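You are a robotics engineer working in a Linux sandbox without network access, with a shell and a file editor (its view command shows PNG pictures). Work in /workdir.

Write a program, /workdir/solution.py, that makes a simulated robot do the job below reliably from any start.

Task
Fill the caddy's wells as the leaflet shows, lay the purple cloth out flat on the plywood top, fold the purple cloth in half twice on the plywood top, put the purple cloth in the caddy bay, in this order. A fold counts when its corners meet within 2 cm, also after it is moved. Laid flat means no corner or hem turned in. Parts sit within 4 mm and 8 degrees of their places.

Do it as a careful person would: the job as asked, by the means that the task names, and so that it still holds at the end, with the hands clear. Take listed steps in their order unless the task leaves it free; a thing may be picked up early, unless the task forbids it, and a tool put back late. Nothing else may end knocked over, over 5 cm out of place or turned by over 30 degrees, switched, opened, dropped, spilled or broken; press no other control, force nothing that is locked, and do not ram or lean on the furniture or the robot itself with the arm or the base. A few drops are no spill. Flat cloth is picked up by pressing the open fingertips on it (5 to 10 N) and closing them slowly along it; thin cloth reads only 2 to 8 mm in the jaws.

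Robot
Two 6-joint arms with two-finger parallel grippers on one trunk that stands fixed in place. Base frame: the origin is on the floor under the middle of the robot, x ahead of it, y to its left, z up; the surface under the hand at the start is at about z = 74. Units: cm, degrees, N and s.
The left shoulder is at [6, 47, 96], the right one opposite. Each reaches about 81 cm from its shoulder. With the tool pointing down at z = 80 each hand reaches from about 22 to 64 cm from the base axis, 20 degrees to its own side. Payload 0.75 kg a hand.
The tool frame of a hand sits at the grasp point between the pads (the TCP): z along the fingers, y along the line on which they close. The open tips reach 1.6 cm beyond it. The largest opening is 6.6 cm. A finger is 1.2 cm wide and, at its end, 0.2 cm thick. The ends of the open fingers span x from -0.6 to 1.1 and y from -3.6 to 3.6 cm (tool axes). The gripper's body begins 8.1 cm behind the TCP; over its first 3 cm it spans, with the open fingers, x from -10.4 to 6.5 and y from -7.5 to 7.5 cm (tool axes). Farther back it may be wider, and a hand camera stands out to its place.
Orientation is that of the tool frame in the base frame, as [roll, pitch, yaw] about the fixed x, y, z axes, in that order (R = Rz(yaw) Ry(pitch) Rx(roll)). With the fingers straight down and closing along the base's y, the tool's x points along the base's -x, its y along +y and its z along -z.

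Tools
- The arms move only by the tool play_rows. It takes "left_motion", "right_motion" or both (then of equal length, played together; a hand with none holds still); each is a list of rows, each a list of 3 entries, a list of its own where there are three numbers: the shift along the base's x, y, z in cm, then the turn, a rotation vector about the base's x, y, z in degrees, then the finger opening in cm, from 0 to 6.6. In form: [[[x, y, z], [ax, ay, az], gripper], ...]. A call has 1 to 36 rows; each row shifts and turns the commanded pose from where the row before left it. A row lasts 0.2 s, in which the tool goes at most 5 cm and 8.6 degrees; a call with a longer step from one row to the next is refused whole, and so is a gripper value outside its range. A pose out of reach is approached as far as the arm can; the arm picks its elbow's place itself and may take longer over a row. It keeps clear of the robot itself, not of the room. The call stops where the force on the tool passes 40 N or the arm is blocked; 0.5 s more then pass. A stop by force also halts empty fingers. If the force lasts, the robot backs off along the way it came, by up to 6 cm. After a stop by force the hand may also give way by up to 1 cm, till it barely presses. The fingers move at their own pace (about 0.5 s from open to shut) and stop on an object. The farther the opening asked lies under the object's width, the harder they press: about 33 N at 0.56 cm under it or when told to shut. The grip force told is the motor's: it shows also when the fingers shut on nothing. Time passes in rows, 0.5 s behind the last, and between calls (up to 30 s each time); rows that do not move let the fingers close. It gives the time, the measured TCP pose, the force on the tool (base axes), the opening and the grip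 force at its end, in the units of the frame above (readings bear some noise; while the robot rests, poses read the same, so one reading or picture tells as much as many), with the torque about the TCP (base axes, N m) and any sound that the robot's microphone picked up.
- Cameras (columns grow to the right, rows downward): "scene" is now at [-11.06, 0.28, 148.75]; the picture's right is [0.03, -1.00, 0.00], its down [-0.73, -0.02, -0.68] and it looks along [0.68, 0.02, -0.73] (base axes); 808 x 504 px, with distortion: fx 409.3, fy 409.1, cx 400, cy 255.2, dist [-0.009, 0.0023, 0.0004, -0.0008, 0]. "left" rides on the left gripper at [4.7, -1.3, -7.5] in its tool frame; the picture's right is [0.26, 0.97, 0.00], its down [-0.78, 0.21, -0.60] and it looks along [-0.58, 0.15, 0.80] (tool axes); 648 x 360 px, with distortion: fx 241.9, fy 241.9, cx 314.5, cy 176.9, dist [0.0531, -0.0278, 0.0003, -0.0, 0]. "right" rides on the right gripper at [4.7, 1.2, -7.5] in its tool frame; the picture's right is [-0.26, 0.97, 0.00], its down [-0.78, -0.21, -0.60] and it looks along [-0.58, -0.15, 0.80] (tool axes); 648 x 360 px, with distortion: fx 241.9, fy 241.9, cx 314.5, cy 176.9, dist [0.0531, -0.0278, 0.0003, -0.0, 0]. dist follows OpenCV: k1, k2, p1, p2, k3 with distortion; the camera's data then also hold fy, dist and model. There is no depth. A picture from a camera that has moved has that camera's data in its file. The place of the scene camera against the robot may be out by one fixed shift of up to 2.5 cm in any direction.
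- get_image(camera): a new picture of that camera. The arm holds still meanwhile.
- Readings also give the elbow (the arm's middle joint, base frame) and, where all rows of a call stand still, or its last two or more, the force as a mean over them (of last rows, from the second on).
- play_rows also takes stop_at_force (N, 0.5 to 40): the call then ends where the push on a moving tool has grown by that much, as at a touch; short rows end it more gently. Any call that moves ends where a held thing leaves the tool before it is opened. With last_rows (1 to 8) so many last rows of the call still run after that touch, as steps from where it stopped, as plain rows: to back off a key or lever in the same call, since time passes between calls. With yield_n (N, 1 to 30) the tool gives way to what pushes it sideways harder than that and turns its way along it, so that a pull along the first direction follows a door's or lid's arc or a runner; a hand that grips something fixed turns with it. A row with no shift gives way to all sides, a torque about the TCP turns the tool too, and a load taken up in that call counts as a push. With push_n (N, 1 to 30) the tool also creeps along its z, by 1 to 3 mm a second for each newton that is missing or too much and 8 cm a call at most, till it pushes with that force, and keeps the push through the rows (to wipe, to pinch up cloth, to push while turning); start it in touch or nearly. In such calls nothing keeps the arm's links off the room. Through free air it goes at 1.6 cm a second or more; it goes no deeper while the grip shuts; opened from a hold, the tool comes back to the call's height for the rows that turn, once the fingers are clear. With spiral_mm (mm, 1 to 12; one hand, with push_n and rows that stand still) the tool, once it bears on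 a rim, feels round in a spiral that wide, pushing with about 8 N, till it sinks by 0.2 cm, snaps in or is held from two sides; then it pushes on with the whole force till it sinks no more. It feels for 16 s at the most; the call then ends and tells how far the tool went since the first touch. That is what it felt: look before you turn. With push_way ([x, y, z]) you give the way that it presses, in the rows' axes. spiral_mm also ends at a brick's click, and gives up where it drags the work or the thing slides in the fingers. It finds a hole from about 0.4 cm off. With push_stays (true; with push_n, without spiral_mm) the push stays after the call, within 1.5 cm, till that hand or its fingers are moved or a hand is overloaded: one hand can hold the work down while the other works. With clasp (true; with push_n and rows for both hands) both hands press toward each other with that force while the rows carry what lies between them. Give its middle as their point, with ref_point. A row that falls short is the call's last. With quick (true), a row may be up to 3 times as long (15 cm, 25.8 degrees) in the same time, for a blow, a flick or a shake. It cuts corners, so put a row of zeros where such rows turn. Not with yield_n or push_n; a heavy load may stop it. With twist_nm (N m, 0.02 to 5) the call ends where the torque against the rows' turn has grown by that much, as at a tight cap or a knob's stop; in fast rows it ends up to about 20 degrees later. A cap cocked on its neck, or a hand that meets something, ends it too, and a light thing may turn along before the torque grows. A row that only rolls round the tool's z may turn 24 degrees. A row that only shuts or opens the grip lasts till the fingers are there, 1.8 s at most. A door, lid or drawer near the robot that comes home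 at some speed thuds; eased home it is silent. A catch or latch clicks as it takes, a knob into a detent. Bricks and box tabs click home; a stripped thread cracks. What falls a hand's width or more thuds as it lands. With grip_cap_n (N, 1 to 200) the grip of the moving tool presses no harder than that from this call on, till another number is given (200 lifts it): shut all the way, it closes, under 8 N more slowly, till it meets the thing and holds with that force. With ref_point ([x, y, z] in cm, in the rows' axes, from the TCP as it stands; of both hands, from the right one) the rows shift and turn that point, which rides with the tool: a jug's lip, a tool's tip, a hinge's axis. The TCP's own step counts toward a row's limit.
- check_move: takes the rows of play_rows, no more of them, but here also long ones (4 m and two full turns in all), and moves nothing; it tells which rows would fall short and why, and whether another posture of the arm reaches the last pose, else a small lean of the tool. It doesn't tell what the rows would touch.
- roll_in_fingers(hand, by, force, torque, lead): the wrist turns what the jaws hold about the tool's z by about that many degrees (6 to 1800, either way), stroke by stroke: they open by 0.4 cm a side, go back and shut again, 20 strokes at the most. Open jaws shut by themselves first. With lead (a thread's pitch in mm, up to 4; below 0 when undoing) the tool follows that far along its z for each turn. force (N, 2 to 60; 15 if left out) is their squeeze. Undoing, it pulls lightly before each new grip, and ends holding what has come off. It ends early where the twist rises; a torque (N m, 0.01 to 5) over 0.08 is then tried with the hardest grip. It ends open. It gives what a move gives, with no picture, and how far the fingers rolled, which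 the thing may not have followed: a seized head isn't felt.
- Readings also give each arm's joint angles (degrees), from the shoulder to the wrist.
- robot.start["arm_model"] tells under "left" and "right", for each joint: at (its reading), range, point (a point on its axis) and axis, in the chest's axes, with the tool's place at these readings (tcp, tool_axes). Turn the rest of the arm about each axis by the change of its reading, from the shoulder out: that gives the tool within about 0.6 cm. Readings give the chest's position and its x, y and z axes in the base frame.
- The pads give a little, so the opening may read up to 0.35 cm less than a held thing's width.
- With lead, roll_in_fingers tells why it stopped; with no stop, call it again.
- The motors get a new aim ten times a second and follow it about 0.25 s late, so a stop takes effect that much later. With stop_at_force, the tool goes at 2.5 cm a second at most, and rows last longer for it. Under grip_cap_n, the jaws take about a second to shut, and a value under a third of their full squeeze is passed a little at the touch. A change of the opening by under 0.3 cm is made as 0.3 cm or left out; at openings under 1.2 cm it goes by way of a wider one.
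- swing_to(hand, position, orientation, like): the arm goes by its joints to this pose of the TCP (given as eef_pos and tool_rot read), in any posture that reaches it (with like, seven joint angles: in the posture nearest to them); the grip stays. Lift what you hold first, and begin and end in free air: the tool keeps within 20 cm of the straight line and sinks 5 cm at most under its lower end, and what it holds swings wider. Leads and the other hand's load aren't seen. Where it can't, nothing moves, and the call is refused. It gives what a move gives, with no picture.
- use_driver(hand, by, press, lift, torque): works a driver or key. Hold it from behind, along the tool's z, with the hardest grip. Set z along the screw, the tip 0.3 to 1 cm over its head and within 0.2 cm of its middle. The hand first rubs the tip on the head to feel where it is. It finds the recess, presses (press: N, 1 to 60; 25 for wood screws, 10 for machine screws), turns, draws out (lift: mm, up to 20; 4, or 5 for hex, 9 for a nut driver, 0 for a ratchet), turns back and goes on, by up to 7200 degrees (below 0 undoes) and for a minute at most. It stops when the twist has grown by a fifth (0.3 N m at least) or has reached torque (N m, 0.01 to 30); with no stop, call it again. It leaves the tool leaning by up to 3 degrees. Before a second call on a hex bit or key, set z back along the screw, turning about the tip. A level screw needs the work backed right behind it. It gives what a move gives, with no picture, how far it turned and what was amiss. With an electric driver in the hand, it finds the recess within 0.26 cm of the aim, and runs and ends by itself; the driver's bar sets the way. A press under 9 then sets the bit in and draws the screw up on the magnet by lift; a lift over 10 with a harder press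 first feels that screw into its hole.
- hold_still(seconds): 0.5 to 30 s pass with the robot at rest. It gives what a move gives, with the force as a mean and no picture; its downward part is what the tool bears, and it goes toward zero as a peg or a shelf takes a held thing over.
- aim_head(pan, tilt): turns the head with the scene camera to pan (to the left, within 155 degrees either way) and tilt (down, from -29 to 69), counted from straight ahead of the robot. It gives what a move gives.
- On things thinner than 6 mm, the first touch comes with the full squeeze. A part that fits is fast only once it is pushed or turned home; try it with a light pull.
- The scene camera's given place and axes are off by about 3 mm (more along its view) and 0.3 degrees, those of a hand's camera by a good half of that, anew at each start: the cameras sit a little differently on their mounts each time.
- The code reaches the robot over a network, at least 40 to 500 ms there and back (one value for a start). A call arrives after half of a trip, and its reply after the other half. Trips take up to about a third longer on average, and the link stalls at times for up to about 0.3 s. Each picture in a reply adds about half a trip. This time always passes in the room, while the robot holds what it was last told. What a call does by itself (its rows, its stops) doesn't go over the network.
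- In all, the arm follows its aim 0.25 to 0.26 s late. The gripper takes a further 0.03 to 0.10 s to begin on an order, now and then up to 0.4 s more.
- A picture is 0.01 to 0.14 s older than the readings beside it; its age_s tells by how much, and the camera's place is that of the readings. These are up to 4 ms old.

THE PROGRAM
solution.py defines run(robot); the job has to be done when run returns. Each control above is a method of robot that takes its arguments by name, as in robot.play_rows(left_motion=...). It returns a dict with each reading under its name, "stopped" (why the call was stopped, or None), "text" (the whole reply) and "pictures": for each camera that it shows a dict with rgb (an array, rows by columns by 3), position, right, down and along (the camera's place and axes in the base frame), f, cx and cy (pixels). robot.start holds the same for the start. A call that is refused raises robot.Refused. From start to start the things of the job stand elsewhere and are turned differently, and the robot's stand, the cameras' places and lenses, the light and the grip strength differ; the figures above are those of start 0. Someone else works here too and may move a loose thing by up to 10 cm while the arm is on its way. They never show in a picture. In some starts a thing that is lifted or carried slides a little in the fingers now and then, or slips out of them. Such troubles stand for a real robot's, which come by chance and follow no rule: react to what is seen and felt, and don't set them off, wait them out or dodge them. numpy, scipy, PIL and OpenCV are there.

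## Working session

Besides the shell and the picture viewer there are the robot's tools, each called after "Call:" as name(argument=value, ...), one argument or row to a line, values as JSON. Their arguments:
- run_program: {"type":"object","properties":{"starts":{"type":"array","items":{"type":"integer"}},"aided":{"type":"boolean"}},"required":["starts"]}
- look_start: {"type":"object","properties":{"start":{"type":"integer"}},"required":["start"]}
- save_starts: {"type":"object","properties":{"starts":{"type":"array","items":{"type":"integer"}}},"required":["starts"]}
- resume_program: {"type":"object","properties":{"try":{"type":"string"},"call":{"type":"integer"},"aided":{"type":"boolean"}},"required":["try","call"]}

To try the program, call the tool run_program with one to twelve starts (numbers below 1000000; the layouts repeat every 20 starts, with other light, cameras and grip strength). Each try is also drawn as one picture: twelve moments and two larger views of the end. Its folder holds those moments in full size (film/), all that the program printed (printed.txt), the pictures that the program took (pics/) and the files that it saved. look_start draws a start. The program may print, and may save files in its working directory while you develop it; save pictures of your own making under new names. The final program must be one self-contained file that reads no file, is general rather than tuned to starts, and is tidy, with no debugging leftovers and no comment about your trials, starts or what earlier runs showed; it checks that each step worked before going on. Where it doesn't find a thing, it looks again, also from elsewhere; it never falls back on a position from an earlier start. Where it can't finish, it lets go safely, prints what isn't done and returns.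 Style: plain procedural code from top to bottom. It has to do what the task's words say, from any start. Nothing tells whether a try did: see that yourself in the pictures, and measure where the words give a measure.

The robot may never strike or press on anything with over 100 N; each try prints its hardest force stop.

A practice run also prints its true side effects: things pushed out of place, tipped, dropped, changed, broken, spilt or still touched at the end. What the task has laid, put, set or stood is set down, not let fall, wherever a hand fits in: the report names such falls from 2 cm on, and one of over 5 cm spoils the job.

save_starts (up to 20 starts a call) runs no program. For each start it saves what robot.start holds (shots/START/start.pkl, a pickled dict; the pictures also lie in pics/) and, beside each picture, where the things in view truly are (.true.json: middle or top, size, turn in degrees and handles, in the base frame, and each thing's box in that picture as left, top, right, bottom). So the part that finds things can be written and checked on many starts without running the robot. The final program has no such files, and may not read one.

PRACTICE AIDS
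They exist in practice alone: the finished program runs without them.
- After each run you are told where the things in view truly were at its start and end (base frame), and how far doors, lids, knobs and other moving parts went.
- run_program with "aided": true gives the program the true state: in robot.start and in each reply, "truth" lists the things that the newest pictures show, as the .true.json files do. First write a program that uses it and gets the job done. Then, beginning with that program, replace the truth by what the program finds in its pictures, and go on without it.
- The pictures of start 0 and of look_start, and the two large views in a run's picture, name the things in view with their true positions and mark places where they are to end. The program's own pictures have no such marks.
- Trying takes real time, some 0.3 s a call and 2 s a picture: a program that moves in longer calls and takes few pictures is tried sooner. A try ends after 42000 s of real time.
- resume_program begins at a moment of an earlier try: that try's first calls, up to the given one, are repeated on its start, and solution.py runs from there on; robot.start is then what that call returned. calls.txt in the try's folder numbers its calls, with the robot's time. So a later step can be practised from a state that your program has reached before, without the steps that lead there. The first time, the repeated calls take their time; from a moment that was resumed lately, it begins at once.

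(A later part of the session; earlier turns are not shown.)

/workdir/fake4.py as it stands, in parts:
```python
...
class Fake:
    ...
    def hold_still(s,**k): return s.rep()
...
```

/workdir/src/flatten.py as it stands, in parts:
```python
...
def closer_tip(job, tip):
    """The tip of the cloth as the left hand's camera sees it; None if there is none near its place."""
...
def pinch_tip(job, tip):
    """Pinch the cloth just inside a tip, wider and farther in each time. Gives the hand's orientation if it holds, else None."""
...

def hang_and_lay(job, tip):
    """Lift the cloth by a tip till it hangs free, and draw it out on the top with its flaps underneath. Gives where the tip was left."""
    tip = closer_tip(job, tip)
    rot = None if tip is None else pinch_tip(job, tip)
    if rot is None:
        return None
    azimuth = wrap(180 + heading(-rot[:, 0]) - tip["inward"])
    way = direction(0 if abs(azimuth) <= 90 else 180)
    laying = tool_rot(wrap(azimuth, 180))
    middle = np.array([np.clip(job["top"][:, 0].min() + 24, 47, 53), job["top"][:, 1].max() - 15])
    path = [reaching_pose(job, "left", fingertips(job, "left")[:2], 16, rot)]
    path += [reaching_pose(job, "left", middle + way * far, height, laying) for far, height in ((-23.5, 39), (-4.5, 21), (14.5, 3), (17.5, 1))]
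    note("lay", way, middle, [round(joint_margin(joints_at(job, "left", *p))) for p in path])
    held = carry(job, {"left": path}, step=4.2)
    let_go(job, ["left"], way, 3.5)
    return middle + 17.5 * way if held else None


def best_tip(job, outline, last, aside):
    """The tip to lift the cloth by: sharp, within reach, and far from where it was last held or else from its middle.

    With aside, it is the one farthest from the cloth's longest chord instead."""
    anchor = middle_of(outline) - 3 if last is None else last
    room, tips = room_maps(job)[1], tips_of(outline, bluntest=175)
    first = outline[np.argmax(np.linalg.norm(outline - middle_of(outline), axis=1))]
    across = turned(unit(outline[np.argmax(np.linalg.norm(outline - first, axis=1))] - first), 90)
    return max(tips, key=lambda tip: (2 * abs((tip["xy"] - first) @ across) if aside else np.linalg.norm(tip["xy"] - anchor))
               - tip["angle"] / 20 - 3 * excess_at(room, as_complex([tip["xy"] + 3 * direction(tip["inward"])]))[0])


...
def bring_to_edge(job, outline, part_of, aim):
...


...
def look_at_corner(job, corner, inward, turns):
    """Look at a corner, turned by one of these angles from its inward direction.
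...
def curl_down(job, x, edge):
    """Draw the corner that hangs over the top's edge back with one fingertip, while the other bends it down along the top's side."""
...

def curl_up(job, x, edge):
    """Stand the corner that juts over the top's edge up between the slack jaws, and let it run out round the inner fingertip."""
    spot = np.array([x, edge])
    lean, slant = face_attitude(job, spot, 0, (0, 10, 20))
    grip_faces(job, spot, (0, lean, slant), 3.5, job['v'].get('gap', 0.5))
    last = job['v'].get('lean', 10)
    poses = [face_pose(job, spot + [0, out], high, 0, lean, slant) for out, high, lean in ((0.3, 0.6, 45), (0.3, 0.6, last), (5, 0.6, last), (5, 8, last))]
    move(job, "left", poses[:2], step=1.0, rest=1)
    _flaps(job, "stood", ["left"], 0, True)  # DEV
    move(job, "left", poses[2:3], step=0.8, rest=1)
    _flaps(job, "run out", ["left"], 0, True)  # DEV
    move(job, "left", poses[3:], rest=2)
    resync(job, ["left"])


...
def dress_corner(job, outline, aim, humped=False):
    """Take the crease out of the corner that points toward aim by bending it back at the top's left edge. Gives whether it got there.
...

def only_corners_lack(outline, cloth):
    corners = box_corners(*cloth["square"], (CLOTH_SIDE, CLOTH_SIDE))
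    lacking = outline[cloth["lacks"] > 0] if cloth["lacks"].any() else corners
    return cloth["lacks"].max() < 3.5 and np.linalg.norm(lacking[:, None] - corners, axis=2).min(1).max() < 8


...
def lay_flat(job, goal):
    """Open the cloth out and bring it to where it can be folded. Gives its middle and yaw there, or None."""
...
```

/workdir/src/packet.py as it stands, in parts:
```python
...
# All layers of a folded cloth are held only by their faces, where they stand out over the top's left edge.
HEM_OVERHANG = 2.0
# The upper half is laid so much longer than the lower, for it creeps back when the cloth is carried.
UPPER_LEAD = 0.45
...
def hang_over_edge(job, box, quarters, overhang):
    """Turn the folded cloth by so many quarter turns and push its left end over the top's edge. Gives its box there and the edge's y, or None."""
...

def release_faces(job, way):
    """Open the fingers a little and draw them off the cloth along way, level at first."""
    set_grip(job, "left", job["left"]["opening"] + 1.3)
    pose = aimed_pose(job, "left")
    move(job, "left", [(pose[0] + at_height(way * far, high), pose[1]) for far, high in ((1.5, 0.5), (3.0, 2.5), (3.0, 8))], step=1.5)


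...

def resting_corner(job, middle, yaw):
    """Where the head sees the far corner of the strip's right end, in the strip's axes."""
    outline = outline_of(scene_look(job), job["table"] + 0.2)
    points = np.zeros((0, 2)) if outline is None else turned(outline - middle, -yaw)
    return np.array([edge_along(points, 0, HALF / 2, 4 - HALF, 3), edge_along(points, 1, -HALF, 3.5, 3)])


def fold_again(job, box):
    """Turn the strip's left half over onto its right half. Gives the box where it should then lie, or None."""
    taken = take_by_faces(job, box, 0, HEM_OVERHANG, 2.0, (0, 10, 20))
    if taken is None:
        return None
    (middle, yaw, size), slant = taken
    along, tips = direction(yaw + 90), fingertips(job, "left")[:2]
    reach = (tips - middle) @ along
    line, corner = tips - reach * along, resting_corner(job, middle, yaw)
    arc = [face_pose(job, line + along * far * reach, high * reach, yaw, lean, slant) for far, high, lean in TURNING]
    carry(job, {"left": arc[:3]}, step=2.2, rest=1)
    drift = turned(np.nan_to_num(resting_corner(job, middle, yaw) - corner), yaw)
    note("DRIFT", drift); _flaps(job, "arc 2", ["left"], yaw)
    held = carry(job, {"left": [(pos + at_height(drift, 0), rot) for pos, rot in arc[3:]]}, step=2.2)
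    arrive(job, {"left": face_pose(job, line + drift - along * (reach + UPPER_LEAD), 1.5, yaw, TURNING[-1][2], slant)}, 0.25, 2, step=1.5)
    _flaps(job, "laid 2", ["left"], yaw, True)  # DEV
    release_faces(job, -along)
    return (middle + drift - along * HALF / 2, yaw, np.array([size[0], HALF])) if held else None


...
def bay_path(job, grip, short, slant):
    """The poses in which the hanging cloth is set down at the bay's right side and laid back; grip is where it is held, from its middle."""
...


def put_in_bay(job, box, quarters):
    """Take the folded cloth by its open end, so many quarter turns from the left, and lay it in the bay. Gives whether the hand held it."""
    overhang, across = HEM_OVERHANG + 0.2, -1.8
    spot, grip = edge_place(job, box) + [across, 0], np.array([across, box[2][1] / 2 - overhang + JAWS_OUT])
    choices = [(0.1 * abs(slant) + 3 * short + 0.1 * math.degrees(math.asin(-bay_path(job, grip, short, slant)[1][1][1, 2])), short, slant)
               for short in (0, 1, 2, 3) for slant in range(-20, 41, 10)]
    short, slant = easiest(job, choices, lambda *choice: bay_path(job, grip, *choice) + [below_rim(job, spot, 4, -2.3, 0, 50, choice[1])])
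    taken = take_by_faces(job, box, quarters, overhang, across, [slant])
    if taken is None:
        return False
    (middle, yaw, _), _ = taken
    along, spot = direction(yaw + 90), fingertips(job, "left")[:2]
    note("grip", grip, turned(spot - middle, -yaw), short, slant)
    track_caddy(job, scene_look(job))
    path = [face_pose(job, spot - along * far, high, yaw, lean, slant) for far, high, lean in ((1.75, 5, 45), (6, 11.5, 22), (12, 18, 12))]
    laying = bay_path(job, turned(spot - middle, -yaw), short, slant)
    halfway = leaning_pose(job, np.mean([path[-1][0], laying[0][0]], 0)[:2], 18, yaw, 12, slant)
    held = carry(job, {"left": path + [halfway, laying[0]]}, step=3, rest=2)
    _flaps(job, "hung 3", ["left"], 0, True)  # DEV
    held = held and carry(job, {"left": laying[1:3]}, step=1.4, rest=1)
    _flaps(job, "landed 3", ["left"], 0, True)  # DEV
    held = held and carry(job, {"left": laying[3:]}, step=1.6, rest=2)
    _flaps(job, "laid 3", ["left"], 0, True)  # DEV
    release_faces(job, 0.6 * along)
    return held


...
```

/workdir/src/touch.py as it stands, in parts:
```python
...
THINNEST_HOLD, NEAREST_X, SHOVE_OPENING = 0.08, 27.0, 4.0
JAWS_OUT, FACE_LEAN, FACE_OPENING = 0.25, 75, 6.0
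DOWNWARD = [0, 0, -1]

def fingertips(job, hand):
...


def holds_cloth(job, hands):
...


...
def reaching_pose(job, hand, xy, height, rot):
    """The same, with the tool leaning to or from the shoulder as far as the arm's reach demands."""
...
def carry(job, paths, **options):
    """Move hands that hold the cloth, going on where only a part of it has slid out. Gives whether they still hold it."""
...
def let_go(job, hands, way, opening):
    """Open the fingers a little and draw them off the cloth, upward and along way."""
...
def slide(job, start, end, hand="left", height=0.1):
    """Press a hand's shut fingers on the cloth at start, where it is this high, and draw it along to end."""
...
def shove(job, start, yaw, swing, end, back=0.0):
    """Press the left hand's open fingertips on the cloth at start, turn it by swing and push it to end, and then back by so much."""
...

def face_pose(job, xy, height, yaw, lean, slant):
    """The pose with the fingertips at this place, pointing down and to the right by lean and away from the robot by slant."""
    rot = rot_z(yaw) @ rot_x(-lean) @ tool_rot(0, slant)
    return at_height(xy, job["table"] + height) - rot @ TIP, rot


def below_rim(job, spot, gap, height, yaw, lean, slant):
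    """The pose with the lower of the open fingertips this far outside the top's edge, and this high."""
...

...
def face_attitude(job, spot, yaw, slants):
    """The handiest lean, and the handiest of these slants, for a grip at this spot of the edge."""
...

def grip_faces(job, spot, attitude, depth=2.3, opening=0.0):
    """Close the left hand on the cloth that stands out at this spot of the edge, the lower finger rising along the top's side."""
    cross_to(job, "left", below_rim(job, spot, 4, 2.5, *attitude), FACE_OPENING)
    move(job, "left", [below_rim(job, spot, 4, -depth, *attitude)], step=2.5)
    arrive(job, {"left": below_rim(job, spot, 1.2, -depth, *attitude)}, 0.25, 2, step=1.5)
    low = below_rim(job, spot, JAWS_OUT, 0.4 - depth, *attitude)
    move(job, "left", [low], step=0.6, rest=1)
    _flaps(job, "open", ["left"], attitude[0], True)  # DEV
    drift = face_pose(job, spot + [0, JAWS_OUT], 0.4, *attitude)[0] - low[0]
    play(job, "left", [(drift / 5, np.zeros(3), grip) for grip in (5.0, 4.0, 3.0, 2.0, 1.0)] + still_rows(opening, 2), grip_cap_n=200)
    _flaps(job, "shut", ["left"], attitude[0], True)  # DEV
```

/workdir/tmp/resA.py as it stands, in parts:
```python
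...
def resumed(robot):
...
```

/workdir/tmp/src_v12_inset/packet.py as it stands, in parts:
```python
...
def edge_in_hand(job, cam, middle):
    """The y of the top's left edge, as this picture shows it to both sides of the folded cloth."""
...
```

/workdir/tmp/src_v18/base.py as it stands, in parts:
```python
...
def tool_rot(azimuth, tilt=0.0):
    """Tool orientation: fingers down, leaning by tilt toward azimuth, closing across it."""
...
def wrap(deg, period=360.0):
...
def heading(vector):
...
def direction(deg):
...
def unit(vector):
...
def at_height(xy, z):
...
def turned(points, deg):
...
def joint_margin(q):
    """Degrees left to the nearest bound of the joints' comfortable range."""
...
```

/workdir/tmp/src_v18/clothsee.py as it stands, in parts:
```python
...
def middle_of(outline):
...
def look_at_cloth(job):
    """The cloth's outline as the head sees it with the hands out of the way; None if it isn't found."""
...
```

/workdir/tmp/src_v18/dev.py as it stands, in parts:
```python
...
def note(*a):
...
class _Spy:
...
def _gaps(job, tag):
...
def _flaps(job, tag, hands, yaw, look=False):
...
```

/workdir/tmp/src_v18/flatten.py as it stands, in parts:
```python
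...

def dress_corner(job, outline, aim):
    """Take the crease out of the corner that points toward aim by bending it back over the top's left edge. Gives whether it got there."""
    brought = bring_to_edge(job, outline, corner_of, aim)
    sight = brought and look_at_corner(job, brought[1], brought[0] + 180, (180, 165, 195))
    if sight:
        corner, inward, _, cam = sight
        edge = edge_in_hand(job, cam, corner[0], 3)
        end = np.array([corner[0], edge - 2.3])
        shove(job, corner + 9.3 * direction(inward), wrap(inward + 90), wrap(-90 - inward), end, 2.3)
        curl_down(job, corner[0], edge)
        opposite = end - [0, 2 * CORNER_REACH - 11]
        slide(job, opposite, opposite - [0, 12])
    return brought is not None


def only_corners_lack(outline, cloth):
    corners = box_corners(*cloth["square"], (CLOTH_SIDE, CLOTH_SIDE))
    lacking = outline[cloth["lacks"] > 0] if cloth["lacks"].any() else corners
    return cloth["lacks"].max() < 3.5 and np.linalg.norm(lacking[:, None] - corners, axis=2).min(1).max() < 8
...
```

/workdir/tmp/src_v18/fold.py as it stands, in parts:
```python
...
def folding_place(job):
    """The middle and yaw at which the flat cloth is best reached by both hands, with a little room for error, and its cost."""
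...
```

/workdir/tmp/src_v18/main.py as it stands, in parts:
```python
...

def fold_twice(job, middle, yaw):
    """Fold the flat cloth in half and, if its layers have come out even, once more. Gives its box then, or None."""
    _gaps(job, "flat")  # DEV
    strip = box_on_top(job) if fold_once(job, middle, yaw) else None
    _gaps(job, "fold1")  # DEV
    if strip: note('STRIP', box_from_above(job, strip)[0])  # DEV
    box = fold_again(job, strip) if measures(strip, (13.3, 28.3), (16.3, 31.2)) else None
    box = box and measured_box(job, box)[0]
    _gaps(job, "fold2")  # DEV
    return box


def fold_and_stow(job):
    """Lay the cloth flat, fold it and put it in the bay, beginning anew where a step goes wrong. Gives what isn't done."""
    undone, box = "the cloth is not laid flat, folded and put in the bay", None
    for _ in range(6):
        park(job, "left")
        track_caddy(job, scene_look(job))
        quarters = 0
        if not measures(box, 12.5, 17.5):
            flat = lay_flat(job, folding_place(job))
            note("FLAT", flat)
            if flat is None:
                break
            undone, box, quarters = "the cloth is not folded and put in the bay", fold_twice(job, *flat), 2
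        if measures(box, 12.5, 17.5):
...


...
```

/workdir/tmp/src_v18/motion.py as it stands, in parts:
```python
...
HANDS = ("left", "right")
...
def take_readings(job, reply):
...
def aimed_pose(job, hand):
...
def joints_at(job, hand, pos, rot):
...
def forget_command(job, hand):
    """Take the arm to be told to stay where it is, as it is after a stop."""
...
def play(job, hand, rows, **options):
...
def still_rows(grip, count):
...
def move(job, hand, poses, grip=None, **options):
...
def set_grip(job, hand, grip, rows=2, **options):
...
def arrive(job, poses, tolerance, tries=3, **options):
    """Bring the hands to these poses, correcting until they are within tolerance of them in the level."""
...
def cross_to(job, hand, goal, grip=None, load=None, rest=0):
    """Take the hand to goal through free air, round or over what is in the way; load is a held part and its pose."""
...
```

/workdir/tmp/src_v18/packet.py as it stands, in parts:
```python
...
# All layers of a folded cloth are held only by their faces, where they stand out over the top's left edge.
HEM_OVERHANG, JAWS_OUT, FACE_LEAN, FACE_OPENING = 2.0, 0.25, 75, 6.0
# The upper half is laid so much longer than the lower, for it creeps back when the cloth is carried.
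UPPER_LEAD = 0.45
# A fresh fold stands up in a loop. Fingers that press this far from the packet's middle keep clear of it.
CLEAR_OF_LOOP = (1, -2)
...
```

```bash
cd /workdir && for s in 47 51; do echo == $s; awk '/GAPS fold2/{f=1} f' runs/031_start$s/log.txt | grep -E "SEE|gathered|carried|lay \[|closer" | cut -c1-170 | head -34; done; echo == 141; awk '/GAPS fold2/{f=1} f' runs/044_start141/log.txt | grep -E "SEE|gathered \[|lay \[|GAPS" | cut -c1-150 | head -40
```

```text
== 47
[238 481 2472] SEE 0.27 21.31 0 open 0.26 top 76.5 [[45.6, 37.6, 74.4], [46.8, 38.0, 74.4], [46.4, 38.1, 74.2], [45.2, 38.3, 74.3]] sides [0.8, 1.3, 0.5, 1.2]
[240 484 2482] closer 2.72 [-0.71, 0.03]
[242 489 2548] gathered [([45.62, 51.07, 74.76], 0.57, [-1.3, -0.8, 9.3])]
[242 489 2548] lay [1.0, 0.0] [47.0, 55.5] [52, 10, 45, 10, 3]
[243 495 2635] carried [([64.3, 55.4, 75.2], 0.41)]
[247 501 2678] SEE 0.25 20.24 0 open 0.26 top 76.8 [[56.7, 48.8, 74.3], [56.6, 45.9, 74.6], [56.4, 47.0, 74.3], [56.8, 51.3, 74.2]] sides [2.5, 2.9, 1.2, 4.3]
[249 504 2689] closer 2.63 [0.06, 0.45]
[251 514 2817] gathered [([50.15, 57.94, 74.87], 0.78, [-6.4, -3.1, 9.8])]
[251 514 2817] lay [-1.0, 0.0] [47.0, 55.5] [42, 7, 37, 20, 13]
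[252 521 2897] carried [([30.3, 55.6, 75.1], 0.32)]
[256 526 2940] SEE 0.23 19.25 0 open 0.24 top 77.3 [[34.9, 48.3, 74.1], [38.2, 50.2, 74.1], [33.6, 53.4, 74.1], [35.8, 52.2, 74.2]] sides [4.0, 3.8, 5.6, 2.5]
[258 529 2948] closer 3.59 [-0.13, -0.92]
[260 535 3007] gathered [([43.57, 57.67, 74.9], 1.29, [-1.2, -0.7, 9.9])]
[260 535 3007] lay [1.0, 0.0] [47.0, 55.5] [52, 10, 45, 10, 3]
[261 541 3110] carried [([64.5, 55.4, 75.4], 0.68)]
[265 548 3157] SEE 0.2 18.7 0 open 0.19 top 78.1 [[53.0, 51.9, 74.2], [55.8, 51.1, 74.1], [54.7, 51.6, 74.1], [54.8, 53.6, 74.7]] sides [2.5, 2.9, 1.2, 2.1]
[267 550 3166] closer 2.63 [-0.06, 0.03]
[269 561 3306] gathered [([53.77, 60.4, 74.94], 0.82, [-5.4, 0.7, 8.9])]
[269 561 3306] lay [-1.0, 0.0] [47.0, 55.5] [35, 7, 37, 20, 13]
[270 567 3395] carried [([30.5, 55.4, 75.1], 0.44)]
[274 572 3439] SEE 0.22 18.97 0 open 0.23 top 77.5 [[31.4, 47.9, 74.1], [34.7, 46.9, 74.1], [34.2, 52.1, 74.3], [31.8, 48.3, 74.1]] sides [0.6, 3.4, 5.2, 4.5]
[276 575 3447] closer 2.81 [-0.59, -0.17]
[278 585 3609] gathered [([42.66, 53.96, 74.87], 0.86, [0.8, -1.3, 12.3])]
[278 585 3609] lay [1.0, 0.0] [47.0, 55.5] [52, 10, 45, 10, 3]
[279 592 3685] carried [([64.1, 55.8, 75.0], 0.46)]
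[283 598 3723] SEE 0.22 20.02 0 open 0.22 top 77.6 [[52.7, 49.3, 74.1], [56.2, 50.1, 74.1], [54.4, 54.6, 74.2], [52.8, 50.7, 74.1]] sides [1.4, 3.6, 4.8, 4.2]
[285 600 3734] closer 3.25 [0.17, 0.68]
[287 606 3798] gathered [([51.37, 56.73, 74.81], 0.52, [-8.4, -1.9, 10.3])]
[287 606 3798] lay [-1.0, 0.0] [47.0, 55.5] [40, 7, 37, 20, 13]
[288 612 3902] carried [([30.3, 55.5, 74.9], 0.51)]
[292 617 3933] SEE 0.2 19.36 0 open 0.22 top 77.5 [[32.9, 50.7, 75.2], [34.2, 48.0, 74.1], [36.1, 54.3, 74.1], [34.3, 51.3, 75.8]] sides [1.6, 3.2, 6.6, 3.9]
[294 620 3940] closer 2.76 [-0.48, -0.31]
[296 630 4076] gathered [([43.55, 53.21, 74.74], 0.82, [-3.8, -2.4, 10.6])]
[296 630 4076] lay [1.0, 0.0] [47.0, 55.5] [53, 10, 45, 10, 3]
== 51
[207 434 2032] SEE 0.24 20.4 0 open 0.25 top 76.8 [[47.2, 36.9, 74.9], [46.3, 36.1, 75.0], [46.8, 36.1, 74.2], [45.9, 35.8, 74.1]] sides [1.9, 1.2, 0.9, 1.0]
[209 437 2038] closer 3.35 [-1.19, 0.03]
[211 447 2098] gathered [([45.69, 49.26, 74.56], 0.83, [1.8, 0.5, 10.3])]
[211 447 2098] lay [1.0, 0.0] [48.0, 54.0] [48, 16, 50, 9, 2]
[212 453 2150] carried [([65.3, 54.3, 74.8], 0.29)]
[216 460 2190] SEE 0.24 19.26 0 open 0.24 top 77.0 [[60.6, 44.3, 74.1], [56.2, 45.0, 74.1], [60.3, 50.8, 74.3], [58.6, 53.2, 74.1]] sides [9.1, 4.5, 7.1, 2.9]
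[218 462 2199] closer 3.89 [-1.12, -0.97]
[220 468 2280] gathered [([52.13, 54.72, 74.73], 0.67, [-5.3, -0.4, 9.0])]
[220 468 2280] lay [-1.0, 0.0] [48.0, 54.0] [41, 4, 42, 15, 8]
[221 474 2386] carried [([30.7, 53.9, 74.9], 0.64)]
[225 481 2456] SEE 0.23 18.87 0 open 0.22 top 77.4 [[39.4, 46.8, 74.1], [35.5, 45.3, 74.1], [40.0, 50.9, 74.6], [37.6, 55.4, 74.3]] sides [8.8, 4.2, 7.2, 5.1]
[227 483 2465] closer 3.17 [-0.81, -0.77]
[229 494 2601] gathered [([44.15, 53.01, 74.49], 0.78, [0.5, -1.3, 11.5])]
[229 494 2601] lay [1.0, 0.0] [48.0, 54.0] [48, 16, 50, 9, 2]
[230 500 2675] carried [([65.3, 54.1, 75.0], 0.43)]
[234 511 2761] SEE 0.23 19.26 0 open 0.22 top 77.8 [[60.8, 47.8, 74.1], [58.9, 44.4, 74.2], [59.9, 52.6, 74.1], [58.7, 53.7, 74.1]] sides [6.3, 3.9, 8.3, 1.6]
[236 514 2769] closer 3.43 [-1.11, -0.08]
[238 519 2831] gathered [([52.89, 53.41, 74.63], 0.72, [1.0, 1.6, 9.6])]
[238 519 2831] lay [-1.0, 0.0] [48.0, 54.0] [40, 4, 42, 15, 8]
[239 525 2920] carried [([31.0, 53.9, 74.9], 0.48)]
[243 531 2966] SEE 0.23 19.7 0 open 0.24 top 77.0 [[39.9, 46.2, 74.1], [35.6, 44.2, 74.4], [39.3, 53.2, 74.4], [40.8, 57.0, 74.1]] sides [10.8, 4.8, 9.7, 4.1]
[245 534 2973] closer 2.72 [-0.43, -0.44]
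[247 543 3105] gathered [([45.23, 52.78, 74.41], 0.78, [-3.9, -1.0, 10.1])]
[247 543 3105] lay [1.0, 0.0] [48.0, 54.0] [48, 16, 50, 9, 2]
[248 550 3188] carried [([65.6, 54.2, 74.9], 0.43)]
[252 556 3223] SEE 0.23 20.39 0 open 0.24 top 77.3 [[60.7, 48.8, 74.2], [58.5, 45.4, 74.2], [54.5, 53.6, 74.2], [59.8, 51.9, 74.1]] sides [3.2, 4.0, 9.1, 5.6]
[254 559 3230] closer 3.87 [-0.8, -0.68]
[256 565 3296] gathered [([51.54, 52.9, 74.5], 0.45, [-3.6, -0.3, 9.4])]
[256 565 3296] lay [-1.0, 0.0] [48.0, 54.0] [42, 4, 42, 15, 8]
[257 571 3410] carried [([31.0, 53.8, 74.7], 0.37)]
[261 577 3459] SEE 0.23 21.02 0 open 0.23 top 77.2 [[40.5, 47.3, 74.5], [35.9, 49.7, 75.3], [33.9, 53.1, 74.1], [41.5, 57.9, 74.1]] sides [10.7, 5.2, 4.1, 9.0]
[263 580 3470] closer 4.21 [-1.22, -1.51]
[265 586 3530] gathered [([45.56, 52.31, 74.16], 0.34, [-1.3, 0.9, 11.7])]
[265 586 3530] lay [1.0, 0.0] [48.0, 54.0] [49, 16, 50, 9, 2]
== 141
[342 708 906] GAPS fold2 [29.6, 29.6, 0.9, 0.3, 29.7, 29.5] [[44.0, 33.2, 74.1], [43.8, 3.6, 74.1], [43.5, 3.5, 74.1], [43.1, 33.1, 74.1]] top 75.5
[346 716 915] SEE 0.5 32.94 0 open 0.49 top 75.5 [[44.0, 33.2, 74.1], [43.8, 3.6, 74.1], [43.5, 3.5, 74.1], [43.1, 33.1, 74.1]] sides [0.9, 29.6, 0.3,
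[350 726 934] gathered [([42.35, 31.16, 74.41], 0.3, [1.9, -0.8, 10.6])]
[350 726 934] lay [1.0, 0.0] [50.5, 49.5] [50, 14, 47, 5, 4]
[355 739 967] SEE 0.35 31.25 0 open 0.33 top 77.6 [[71.0, 49.2, 75.8], [48.4, 44.2, 74.8], [54.0, 47.4, 74.1], [69.3, 49.4, 75.0]] sides [1.9, 23.2, 6
[359 752 1002] gathered [([43.4, 50.45, 74.42], 0.75, [-4.7, -0.8, 9.7])]
[359 752 1002] lay [-1.0, 0.0] [50.5, 49.5] [48, 1, 38, 18, 11]
[364 770 1046] SEE 0.36 29.98 0 open 0.36 top 77.4 [[60.8, 46.4, 74.6], [37.1, 47.0, 75.2], [39.4, 49.4, 74.1], [59.3, 43.7, 74.6]] sides [3.1, 23.7, 
[368 779 1063] gathered [([56.32, 53.06, 74.32], 0.35, [-0.4, 0.6, 9.7])]
[368 779 1063] lay [1.0, 0.0] [50.5, 49.5] [35, 14, 47, 5, 4]
[373 792 1097] SEE 0.39 30.81 0 open 0.38 top 77.0 [[70.8, 44.0, 75.2], [41.8, 44.8, 74.1], [41.7, 49.9, 74.1], [54.9, 51.2, 74.1]] sides [17.5, 29.0,
[379 809 1123] SEE 0.39 30.56 0 open 0.38 top 77.1 [[53.1, 2.6, 74.4], [29.5, 15.0, 71.1], [28.7, 18.8, 73.6], [41.4, 15.3, 74.2]] sides [17.3, 26.9, 
[385 826 1155] SEE 0.42 30.59 0 open 0.41 top 76.9 [[72.4, 31.6, 74.4], [45.1, 40.6, 74.1], [46.4, 45.2, 74.1], [59.5, 43.7, 74.1]] sides [17.7, 28.7,
[391 846 1186] SEE 0.47 32.22 0 open 0.45 top 77.0 [[54.1, 3.1, 74.6], [28.0, -9.6, 74.3], [31.1, -2.6, 74.1], [36.1, 10.0, 74.2]] sides [19.3, 29.0, 
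[397 863 1209] SEE 0.53 33.88 1 open 0.54 top 77.2 [[76.0, 32.7, 74.6], [50.4, 17.6, 74.1], [54.7, 23.1, 74.1], [57.8, 38.8, 74.1]] sides [19.2, 29.7,
[403 877 1233] SEE 0.55 34.61 2 open 0.52 top 76.2 [[57.9, 48.3, 74.7], [29.3, 46.0, 72.5], [35.3, 48.6, 74.1], [44.0, 61.2, 74.1]] sides [19.0, 28.8,
[409 894 1260] SEE 0.56 33.5 0 open 0.56 top 76.9 [[59.2, 2.4, 74.6], [29.8, 2.7, 73.7], [36.8, 6.4, 74.1], [45.9, 19.0, 74.4]] sides [21.3, 29.4, 7.9
[415 911 1283] SEE 0.58 33.12 1 open 0.57 top 76.2 [[75.5, 39.8, 74.7], [47.7, 49.3, 74.1], [55.6, 50.5, 74.1], [68.4, 59.3, 74.1]] sides [20.8, 29.4,
[421 930 1311] SEE 0.52 31.42 2 open 0.45 top 76.6 [[41.6, -3.7, 74.7], [30.8, 13.4, 61.8], [29.6, 12.3, 70.7], [41.5, 18.7, 74.9]] sides [22.4, 24.0,
[425 941 1324] gathered [([47.97, 11.72, 74.41], 0.24, [-1.1, 0.8, 10.3])]
[425 941 1324] lay [1.0, 0.0] [50.5, 49.5] [22, 14, 47, 5, 4]
[430 960 1368] SEE 0.45 32.4 0 open 0.45 top 76.5 [[60.4, 50.9, 74.1], [44.1, 46.8, 74.6], [40.4, 48.2, 74.1], [60.0, 53.7, 74.1]] sides [2.8, 16.8, 4
[434 968 1387] gathered [([42.81, 49.56, 74.43], 0.22, [-4.2, -0.2, 9.1])]
[434 968 1387] lay [-1.0, 0.0] [50.5, 49.5] [48, 1, 38, 18, 11]
[439 982 1417] SEE 0.48 34.1 0 open 0.5 top 78.5 [[56.9, 47.8, 74.1], [34.6, 50.0, 74.2], [45.2, 54.1, 74.1], [63.8, 46.6, 75.3]] sides [7.1, 22.4, 11
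[443 992 1432] gathered [([61.6, 47.39, 74.22], 0.22, [-2.7, -0.3, 10.8])]
[443 992 1432] lay [1.0, 0.0] [50.5, 49.5] [17, 14, 47, 5, 4]
[448 1010 1467] SEE 0.59 40.28 0 open 0.59 top 77.8 [[45.7, 45.7, 76.8], [31.4, 45.8, 74.1], [48.1, 53.5, 74.1], [71.0, 49.5, 74.8]] sides [25.7, 14.6
[454 1027 1497] SEE 0.66 35.57 0 open 0.64 top 77.4 [[35.6, 12.1, 76.3], [32.1, 13.7, 67.2], [43.9, 33.5, 74.1], [61.3, 10.7, 74.8]] sides [25.8, 9.9,
[460 1043 1521] SEE 0.87 39.57 0 open 0.89 top 76.6 [[45.7, 34.8, 74.1], [42.9, 57.9, 74.1], [71.9, 62.2, 74.1], [73.6, 33.0, 75.1]] sides [28.0, 23.3
[466 1058 1545] SEE 0.9 39.32 0 open 0.89 top 76.7 [[29.0, 16.9, 73.6], [30.2, 40.5, 71.9], [57.3, 42.5, 74.1], [57.1, 13.5, 75.0]] sides [28.3, 23.7,
[472 1072 1563] SEE 0.97 41.31 1 open 0.99 top 75.2 [[31.8, 32.6, 74.4], [34.0, 61.8, 74.1], [63.5, 59.9, 74.1], [60.7, 31.0, 75.2]] sides [29.0, 29.3
[486 1103 1596] SEE 0.98 41.92 0 open 0.99 top 75.2 [[29.5, 4.1, 74.3], [31.7, 33.6, 74.1], [60.8, 31.8, 74.1], [58.6, 3.1, 75.2]] sides [29.1, 29.6, 
[486 1103 1596] GAPS flat [29.6, 28.8, 29.1, 29.2, 41.8, 40.7] [[29.5, 4.1, 74.3], [31.7, 33.6, 74.1], [60.8, 31.8, 74.1], [58.6, 3.1, 75.2]] top 75.2
[496 1128 1627] gathered [([46.71, 31.66, 74.31], 0.24, [-4.9, 2.0, 13.6]), ([44.78, 5.63, 74.47], 0.22, [-4.7, -6.9, 15.0])]
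[506 1153 1682] GAPS fold1 [29.9, 29.0, 1.5, 0.5, 29.8, 29.1] [[43.4, 4.1, 74.3], [43.5, 34.0, 74.2], [44.0, 33.9, 74.4], [43.1, 4.9, 75.5]] top 75.5
[508 1157 1685] GAPS fold2 [29.9, 29.0, 1.5, 0.5, 29.8, 29.1] [[43.4, 4.1, 74.3], [43.5, 34.0, 74.2], [44.0, 33.9, 74.4], [43.1, 4.9, 75.5]] top 75.5
[512 1165 1693] SEE 0.52 33.23 0 open 0.5 top 75.5 [[43.4, 4.1, 74.3], [43.5, 34.0, 74.2], [44.0, 33.9, 74.4], [43.1, 4.9, 75.5]] sides [1.5, 29.9, 0.
[516 1174 1711] gathered [([42.12, 31.8, 74.46], 0.34, [-0.7, 0.8, 10.2])]
[516 1174 1711] lay [1.0, 0.0] [50.5, 49.5] [49, 14, 47, 5, 4]
```

```bash
cd /workdir && cp -r src tmp/src_v19 && python3 - <<'EOF'
s=open('src/flatten.py').read()
old=s[s.index('def curl_up('):s.index('def only_corners_lack')]
new='''def dress_corner(job, outline, aim):
    """Open out the corner that points toward aim by bending it down at the top's left edge. Gives whether it got there."""
    brought = bring_to_edge(job, outline, corner_of, aim)
    sight = brought and look_at_corner(job, brought[1], brought[0] + 180, (180, 165, 195))
    if sight:
        corner, inward, _, cam = sight
        edge = edge_in_hand(job, cam, corner[0], 3)
        shove(job, corner + 9.3 * direction(inward), wrap(inward + 90), wrap(-90 - inward), np.array([corner[0], edge - 2.3]), 2.3)
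        curl_down(job, corner[0], edge)
        outline = look_at_cloth(job)
    if sight and outline is not None:
        opposite = outline[np.argmin(outline[:, 1])]
        start = opposite + 4 * unit(middle_of(outline) - opposite)
        slide(job, start, start - [0, 12])
    return brought is not None


'''
s=s.replace(old,new)
old=s[s.index('def hang_and_lay('):s.index('def best_tip')]
new='''def draw_out(job, lifting, azimuth):
    """Lift the held cloth through these poses and on till it hangs free, and draw it out on the top. Gives where it was let go, or None."""
    way = direction(0 if abs(azimuth) <= 90 else 180)
    laying = tool_rot(wrap(azimuth, 180))
    middle = np.array([np.clip(job["top"][:, 0].min() + 24, 47, 53), job["top"][:, 1].max() - 15])
    path = [reaching_pose(job, "left", middle + way * far, height, laying) for far, height in ((-23.5, 39), (-4.5, 21), (14.5, 3), (17.5, 1))]
    note("lay", way, middle, [round(joint_margin(joints_at(job, "left", *p))) for p in path])
    held = carry(job, {"left": lifting + path}, step=4.2)
    let_go(job, ["left"], way, 3.5)
    return middle + 17.5 * way if held else None


def hang_and_lay(job, tip):
    """Pinch the cloth at a tip and draw it out with its flaps underneath. Gives where the tip was left, or None."""
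    tip = closer_tip(job, tip)
    rot = None if tip is None else pinch_tip(job, tip)
    if rot is None:
        return None
    lifted = reaching_pose(job, "left", fingertips(job, "left")[:2], 16, rot)
    return draw_out(job, [lifted], wrap(180 + heading(-rot[:, 0]) - tip["inward"]))


'''
s=s.replace(old,new)
open('src/flatten.py','w').write(s)

s=open('src/touch.py').read()
face=s[s.index('def face_pose('):s.index('def grip_faces(')]
s=s[:s.index('def face_pose(')].rstrip('\n')+'\n'
s=s.replace('JAWS_OUT, FACE_LEAN, FACE_OPENING = 0.25, 75, 6.0\n','')
open('src/touch.py','w').write(s)

s=open('src/packet.py').read()
s=s.replace('HEM_OVERHANG = 2.0\n','''HEM_OVERHANG, JAWS_OUT, FACE_LEAN, FACE_OPENING = 2.0, 0.25, 75, 6.0
# The jaws count the layers at the corners: a tip that is turned in makes one more. The most that one, two and four layers read.
THICKEST = {1: 0.18, 2: 0.29, 4: 0.45}
''')
old=s[s.index('def release_faces('):s.index('def resting_corner')]
new=face+'''def grip_faces(job, spot, attitude):
    """Close the left hand on the cloth that stands out at this spot of the edge, the lower finger rising along the top's side."""
    cross_to(job, "left", below_rim(job, spot, 4, 2.5, *attitude), FACE_OPENING)
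    move(job, "left", [below_rim(job, spot, 4, -2.3, *attitude)], step=2.5)
    arrive(job, {"left": below_rim(job, spot, 1.2, -2.3, *attitude)}, 0.25, 2, step=1.5)
    low = below_rim(job, spot, JAWS_OUT, -1.9, *attitude)
    move(job, "left", [low], step=0.6, rest=1)
    _flaps(job, "open", ["left"], attitude[0], True)  # DEV
    drift = face_pose(job, spot + [0, JAWS_OUT], 0.4, *attitude)[0] - low[0]
    play(job, "left", [(drift / 5, np.zeros(3), grip) for grip in (5.0, 4.0, 3.0, 2.0, 1.0)] + still_rows(0, 2), grip_cap_n=200)
    _flaps(job, "shut", ["left"], attitude[0], True)  # DEV


def leave_faces(job, spot, attitude):
    """Open the left hand at this spot of the edge and take it away, leaving the cloth as it lies."""
    set_grip(job, "left", 2.0)
    move(job, "left", [below_rim(job, spot, 1.2, -2.3, *attitude)], FACE_OPENING, step=0.6, rest=2)
    move(job, "left", [below_rim(job, spot, 4, height, *attitude) for height in (-2.3, 2.5)], step=2.5)


def release_faces(job, way):
    """Open the fingers a little and draw them off the cloth along way, level at first."""
    set_grip(job, "left", job["left"]["opening"] + 1.3)
    pose = aimed_pose(job, "left")
    move(job, "left", [(pose[0] + at_height(way * far, high), pose[1]) for far, high in ((1.5, 0.5), (3.0, 2.5), (3.0, 8))], step=1.5)


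def lifting_path(job, yaw, slant):
    """The poses in which the cloth is lifted from a grip at the edge."""
    spot = fingertips(job, "left")[:2]
    return [face_pose(job, spot - direction(yaw + 90) * far, high, yaw, lean, slant)
            for far, high, lean in ((1.75, 5, 45), (6, 11.5, 22), (12, 18, 12))]


def unfold(job, spot, attitude):
    """Work the jaws outward from their grip till they hold only what stands out farthest, and draw the cloth out by that."""
    out, stride = 0.8, 0.3
    for _ in range(14):
        out += stride
        set_grip(job, "left", 2.0)
        move(job, "left", [face_pose(job, spot + [0, out], 0.2, *attitude)], step=0.5, rest=1)
        set_grip(job, "left", 0, 3)
        note("UNFOLD", out, fingertips(job, "left")[1] - spot[1], job["left"]["opening"])
        if not holds_cloth(job, ["left"]):
            stride = -0.2
        elif stride < 0 or job["left"]["opening"] < THICKEST[1]:
            break
    draw_out(job, lifting_path(job, attitude[0], attitude[2]), 0)


def take_by_faces(job, box, quarters, overhang, across, slants, thickest):
    """Push the folded cloth over the edge and grip it there, so far across from its middle line. Gives its box and the hand's slant.

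    The corners on that side are felt first; if they are too thick, the cloth is unfolded. Gives None then, or if the grip fails."""
    for turns in (quarters, 0, 0):
        placed = hang_over_edge(job, box, turns, overhang)
        if placed is None:
            return None
        box, edge = placed
        yaw, along = box[1], direction(box[1] + 90)
        lines = [box[0] + turned([far, 0], yaw) for far in (math.copysign(box[2][0] / 2 - 1.3, across), across)]
        corners, spot = (line + along * (edge - line[1]) / along[1] for line in lines)
        attitude = (yaw, *face_attitude(job, corners, yaw, (0, 10, 20, -10)))
        grip_faces(job, corners, attitude)
        note("GAUGE", job["left"]["opening"], thickest); _gaps(job, "gauge")
        if job["left"]["opening"] > thickest:
            unfold(job, corners, attitude)
            return None
        leave_faces(job, corners, attitude)
        lean, slant = face_attitude(job, spot, yaw, slants)
        grip_faces(job, spot, (yaw, lean, slant))
        if THINNEST_HOLD < job["left"]["opening"] < 2.0:
            return box, slant
        release_faces(job, along)
    return None


'''
s=s.replace(old,new)
s=s.replace('def fold_again(job, box):','def fold_again(job, box, thickest):').replace('HEM_OVERHANG, 2.0, (0, 10, 20))','HEM_OVERHANG, 2.0, (0, 10, 20), thickest)')
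s=s.replace('def put_in_bay(job, box, quarters):','def put_in_bay(job, box, quarters, thickest):').replace('overhang, across, [slant])','overhang, across, [slant], thickest)')
s=s.replace('''    path = [face_pose(job, spot - along * far, high, yaw, lean, slant) for far, high, lean in ((1.75, 5, 45), (6, 11.5, 22), (12, 18, 12))]
    laying = bay_path(job, turned(spot - middle, -yaw), short, slant)
''','''    path, laying = lifting_path(job, yaw, slant), bay_path(job, turned(spot - middle, -yaw), short, slant)
''')
open('src/packet.py','w').write(s)

s=open('src/main.py').read()
s=s.replace('def fold_twice(job, middle, yaw):','def fold_twice(job, middle, yaw, slack):').replace('fold_again(job, strip)','fold_again(job, strip, THICKEST[2] + slack)')
s=s.replace('    for _ in range(6):\n        park','    for slack in (0, 0, 0.01, 0.02, 0.5, 0.5, 0.5):\n        park')
s=s.replace('fold_twice(job, *flat), 2','fold_twice(job, *flat, slack), 2').replace('put_in_bay(job, box, quarters)','put_in_bay(job, box, quarters, THICKEST[4] + slack)')
open('src/main.py','w').write(s)
EOF
diff tmp/src_v18/flatten.py src/flatten.py | head -80
cat > exp_u4.py <<'EOF'


DEV_LIMIT = 3000


def run(robot):
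    global DEV_LIMIT
    robot = _Spy(robot)
    first = robot.hold_still(seconds=0.5)
    job = resumed(robot)
    take_readings(job, first)
    for hand in HANDS:
        forget_command(job, hand)
    DEV_LIMIT = job['time'] + 650
    flat = lay_flat(job, folding_place(job))
    box = fold_twice(job, *flat, 0.5)
    put_in_bay(job, box, 2, 0.1)
    lay_flat(job, folding_place(job))
EOF
./mk.sh exp_k8.py && timeout 500 python3 fake4.py 15 2>&1 | tail -5; ./mk.sh tmp/resA.py exp_u4.py
```

```text
155,161c155,156
< def hang_and_lay(job, tip):
<     """Lift the cloth by a tip till it hangs free, and draw it out on the top with its flaps underneath. Gives where the tip was left."""
<     tip = closer_tip(job, tip)
<     rot = None if tip is None else pinch_tip(job, tip)
<     if rot is None:
<         return None
<     azimuth = wrap(180 + heading(-rot[:, 0]) - tip["inward"])
---
> def draw_out(job, lifting, azimuth):
>     """Lift the held cloth through these poses and on till it hangs free, and draw it out on the top. Gives where it was let go, or None."""
165,166c160
<     path = [reaching_pose(job, "left", fingertips(job, "left")[:2], 16, rot)]
<     path += [reaching_pose(job, "left", middle + way * far, height, laying) for far, height in ((-23.5, 39), (-4.5, 21), (14.5, 3), (17.5, 1))]
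---
>     path = [reaching_pose(job, "left", middle + way * far, height, laying) for far, height in ((-23.5, 39), (-4.5, 21), (14.5, 3), (17.5, 1))]
168c162
<     held = carry(job, {"left": path}, step=4.2)
---
>     held = carry(job, {"left": lifting + path}, step=4.2)
172a167,176
> def hang_and_lay(job, tip):
>     """Pinch the cloth at a tip and draw it out with its flaps underneath. Gives where the tip was left, or None."""
>     tip = closer_tip(job, tip)
>     rot = None if tip is None else pinch_tip(job, tip)
>     if rot is None:
>         return None
>     lifted = reaching_pose(job, "left", fingertips(job, "left")[:2], 16, rot)
>     return draw_out(job, [lifted], wrap(180 + heading(-rot[:, 0]) - tip["inward"]))
> 
> 
329c333
<     """Take the crease out of the corner that points toward aim by bending it back over the top's left edge. Gives whether it got there."""
---
>     """Open out the corner that points toward aim by bending it down at the top's left edge. Gives whether it got there."""
335,336c339
<         end = np.array([corner[0], edge - 2.3])
<         shove(job, corner + 9.3 * direction(inward), wrap(inward + 90), wrap(-90 - inward), end, 2.3)
---
>         shove(job, corner + 9.3 * direction(inward), wrap(inward + 90), wrap(-90 - inward), np.array([corner[0], edge - 2.3]), 2.3)
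338,339c341,345
<         opposite = end - [0, 2 * CORNER_REACH - 11]
<         slide(job, opposite, opposite - [0, 12])
---
>         outline = look_at_cloth(job)
>     if sight and outline is not None:
>         opposite = outline[np.argmin(outline[:, 1])]
>         start = opposite + 4 * unit(middle_of(outline) - opposite)
>         slide(job, start, start - [0, 12])
3249 solution.py
shove 9.4 None
put_in_bay 80.2 True
slide 9.0 None
Done.
{('left', 'things'): (0.8, [28.0, 1.0, 76.0]), ('left', 'caddy'): (0.5, [28.0, -7.0, 78.0]), ('left', 'margin'): (1.0, [36.0, 67.0, 75.0]), ('right', 'things'): (1.3, [28.0, 2.0, 76.0]), ('right', 'caddy'): (0.9, [30.0, -19.0, 77.0]), ('right', 'margin'): (2.2, [41.0, 2.0, 87.0])}
3269 solution.py
```

Call:
resume_program(
  try="045_start155",
  call=350,
  aided=true,
)

```text
start 155: the program ran to its end; ended at 1398 s after 291 calls; force stops 0; side effects: none; picture: runs/050_start155/film.png
truly, at the start (base frame, cm): wax tin middle [23.5, -53.4, 76.4], turned 83.0 degrees; pocket lube can middle [28.8, -39.9, 79.6], turned -173.0 degrees; tyre sealant bottle middle [49.7, -50.3, 78.6], turned 140.0 degrees; chrome polish bottle middle [44.2, -39.8, 78.9], turned -99.0 degrees; visor spray bottle middle [51.2, -35.8, 79.0], turned 10.0 degrees; touch-up paint bottle middle [27.0, -30.3, 77.4], turned -88.0 degrees; spare bulb case middle [55.4, -43.7, 76.9], turned -121.0 degrees; purple cloth middle [36.0, 13.9, 76.1], its own corners [[31.0, 13.5, 74.1], [34.5, 4.4, 74.1], [29.8, 14.0, 76.4], [45.8, 21.8, 74.1]], 19% lying open; plywood top top [51.0, -5.0, 74.0], turned -90.0 degrees; caddy bay top [29.6, -15.0, 74.4], turned -90.0 degrees; care kit caddy middle [36.0, -15.0, 75.5], turned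 -90.0 degrees; leaflet middle [71.9, -16.2, 87.3], turned -87.0 degrees
truly, at the end (base frame, cm): wax tin middle [48.9, -8.6, 76.8], turned -131.0 degrees; pocket lube can middle [49.3, -15.7, 80.0], turned -162.0 degrees; tyre sealant bottle middle [49.3, -22.2, 79.0], turned -91.0 degrees; chrome polish bottle middle [42.6, -8.1, 79.3], turned -90.0 degrees; visor spray bottle middle [42.9, -14.0, 79.4], turned -65.0 degrees; touch-up paint bottle middle [42.9, -18.7, 77.8], turned -43.0 degrees; spare bulb case middle [42.8, -23.1, 77.3], turned -90.0 degrees; purple cloth middle [41.8, 47.0, 75.4], its own corners [[34.9, 43.0, 74.1], [36.7, 44.6, 75.3], [52.5, 41.7, 75.3], [54.3, 54.5, 74.8]], 32% lying open; plywood top top [51.0, -5.0, 74.0], turned -90.0 degrees; caddy bay top [29.7, -14.9, 74.4], turned -90.0 degrees
```

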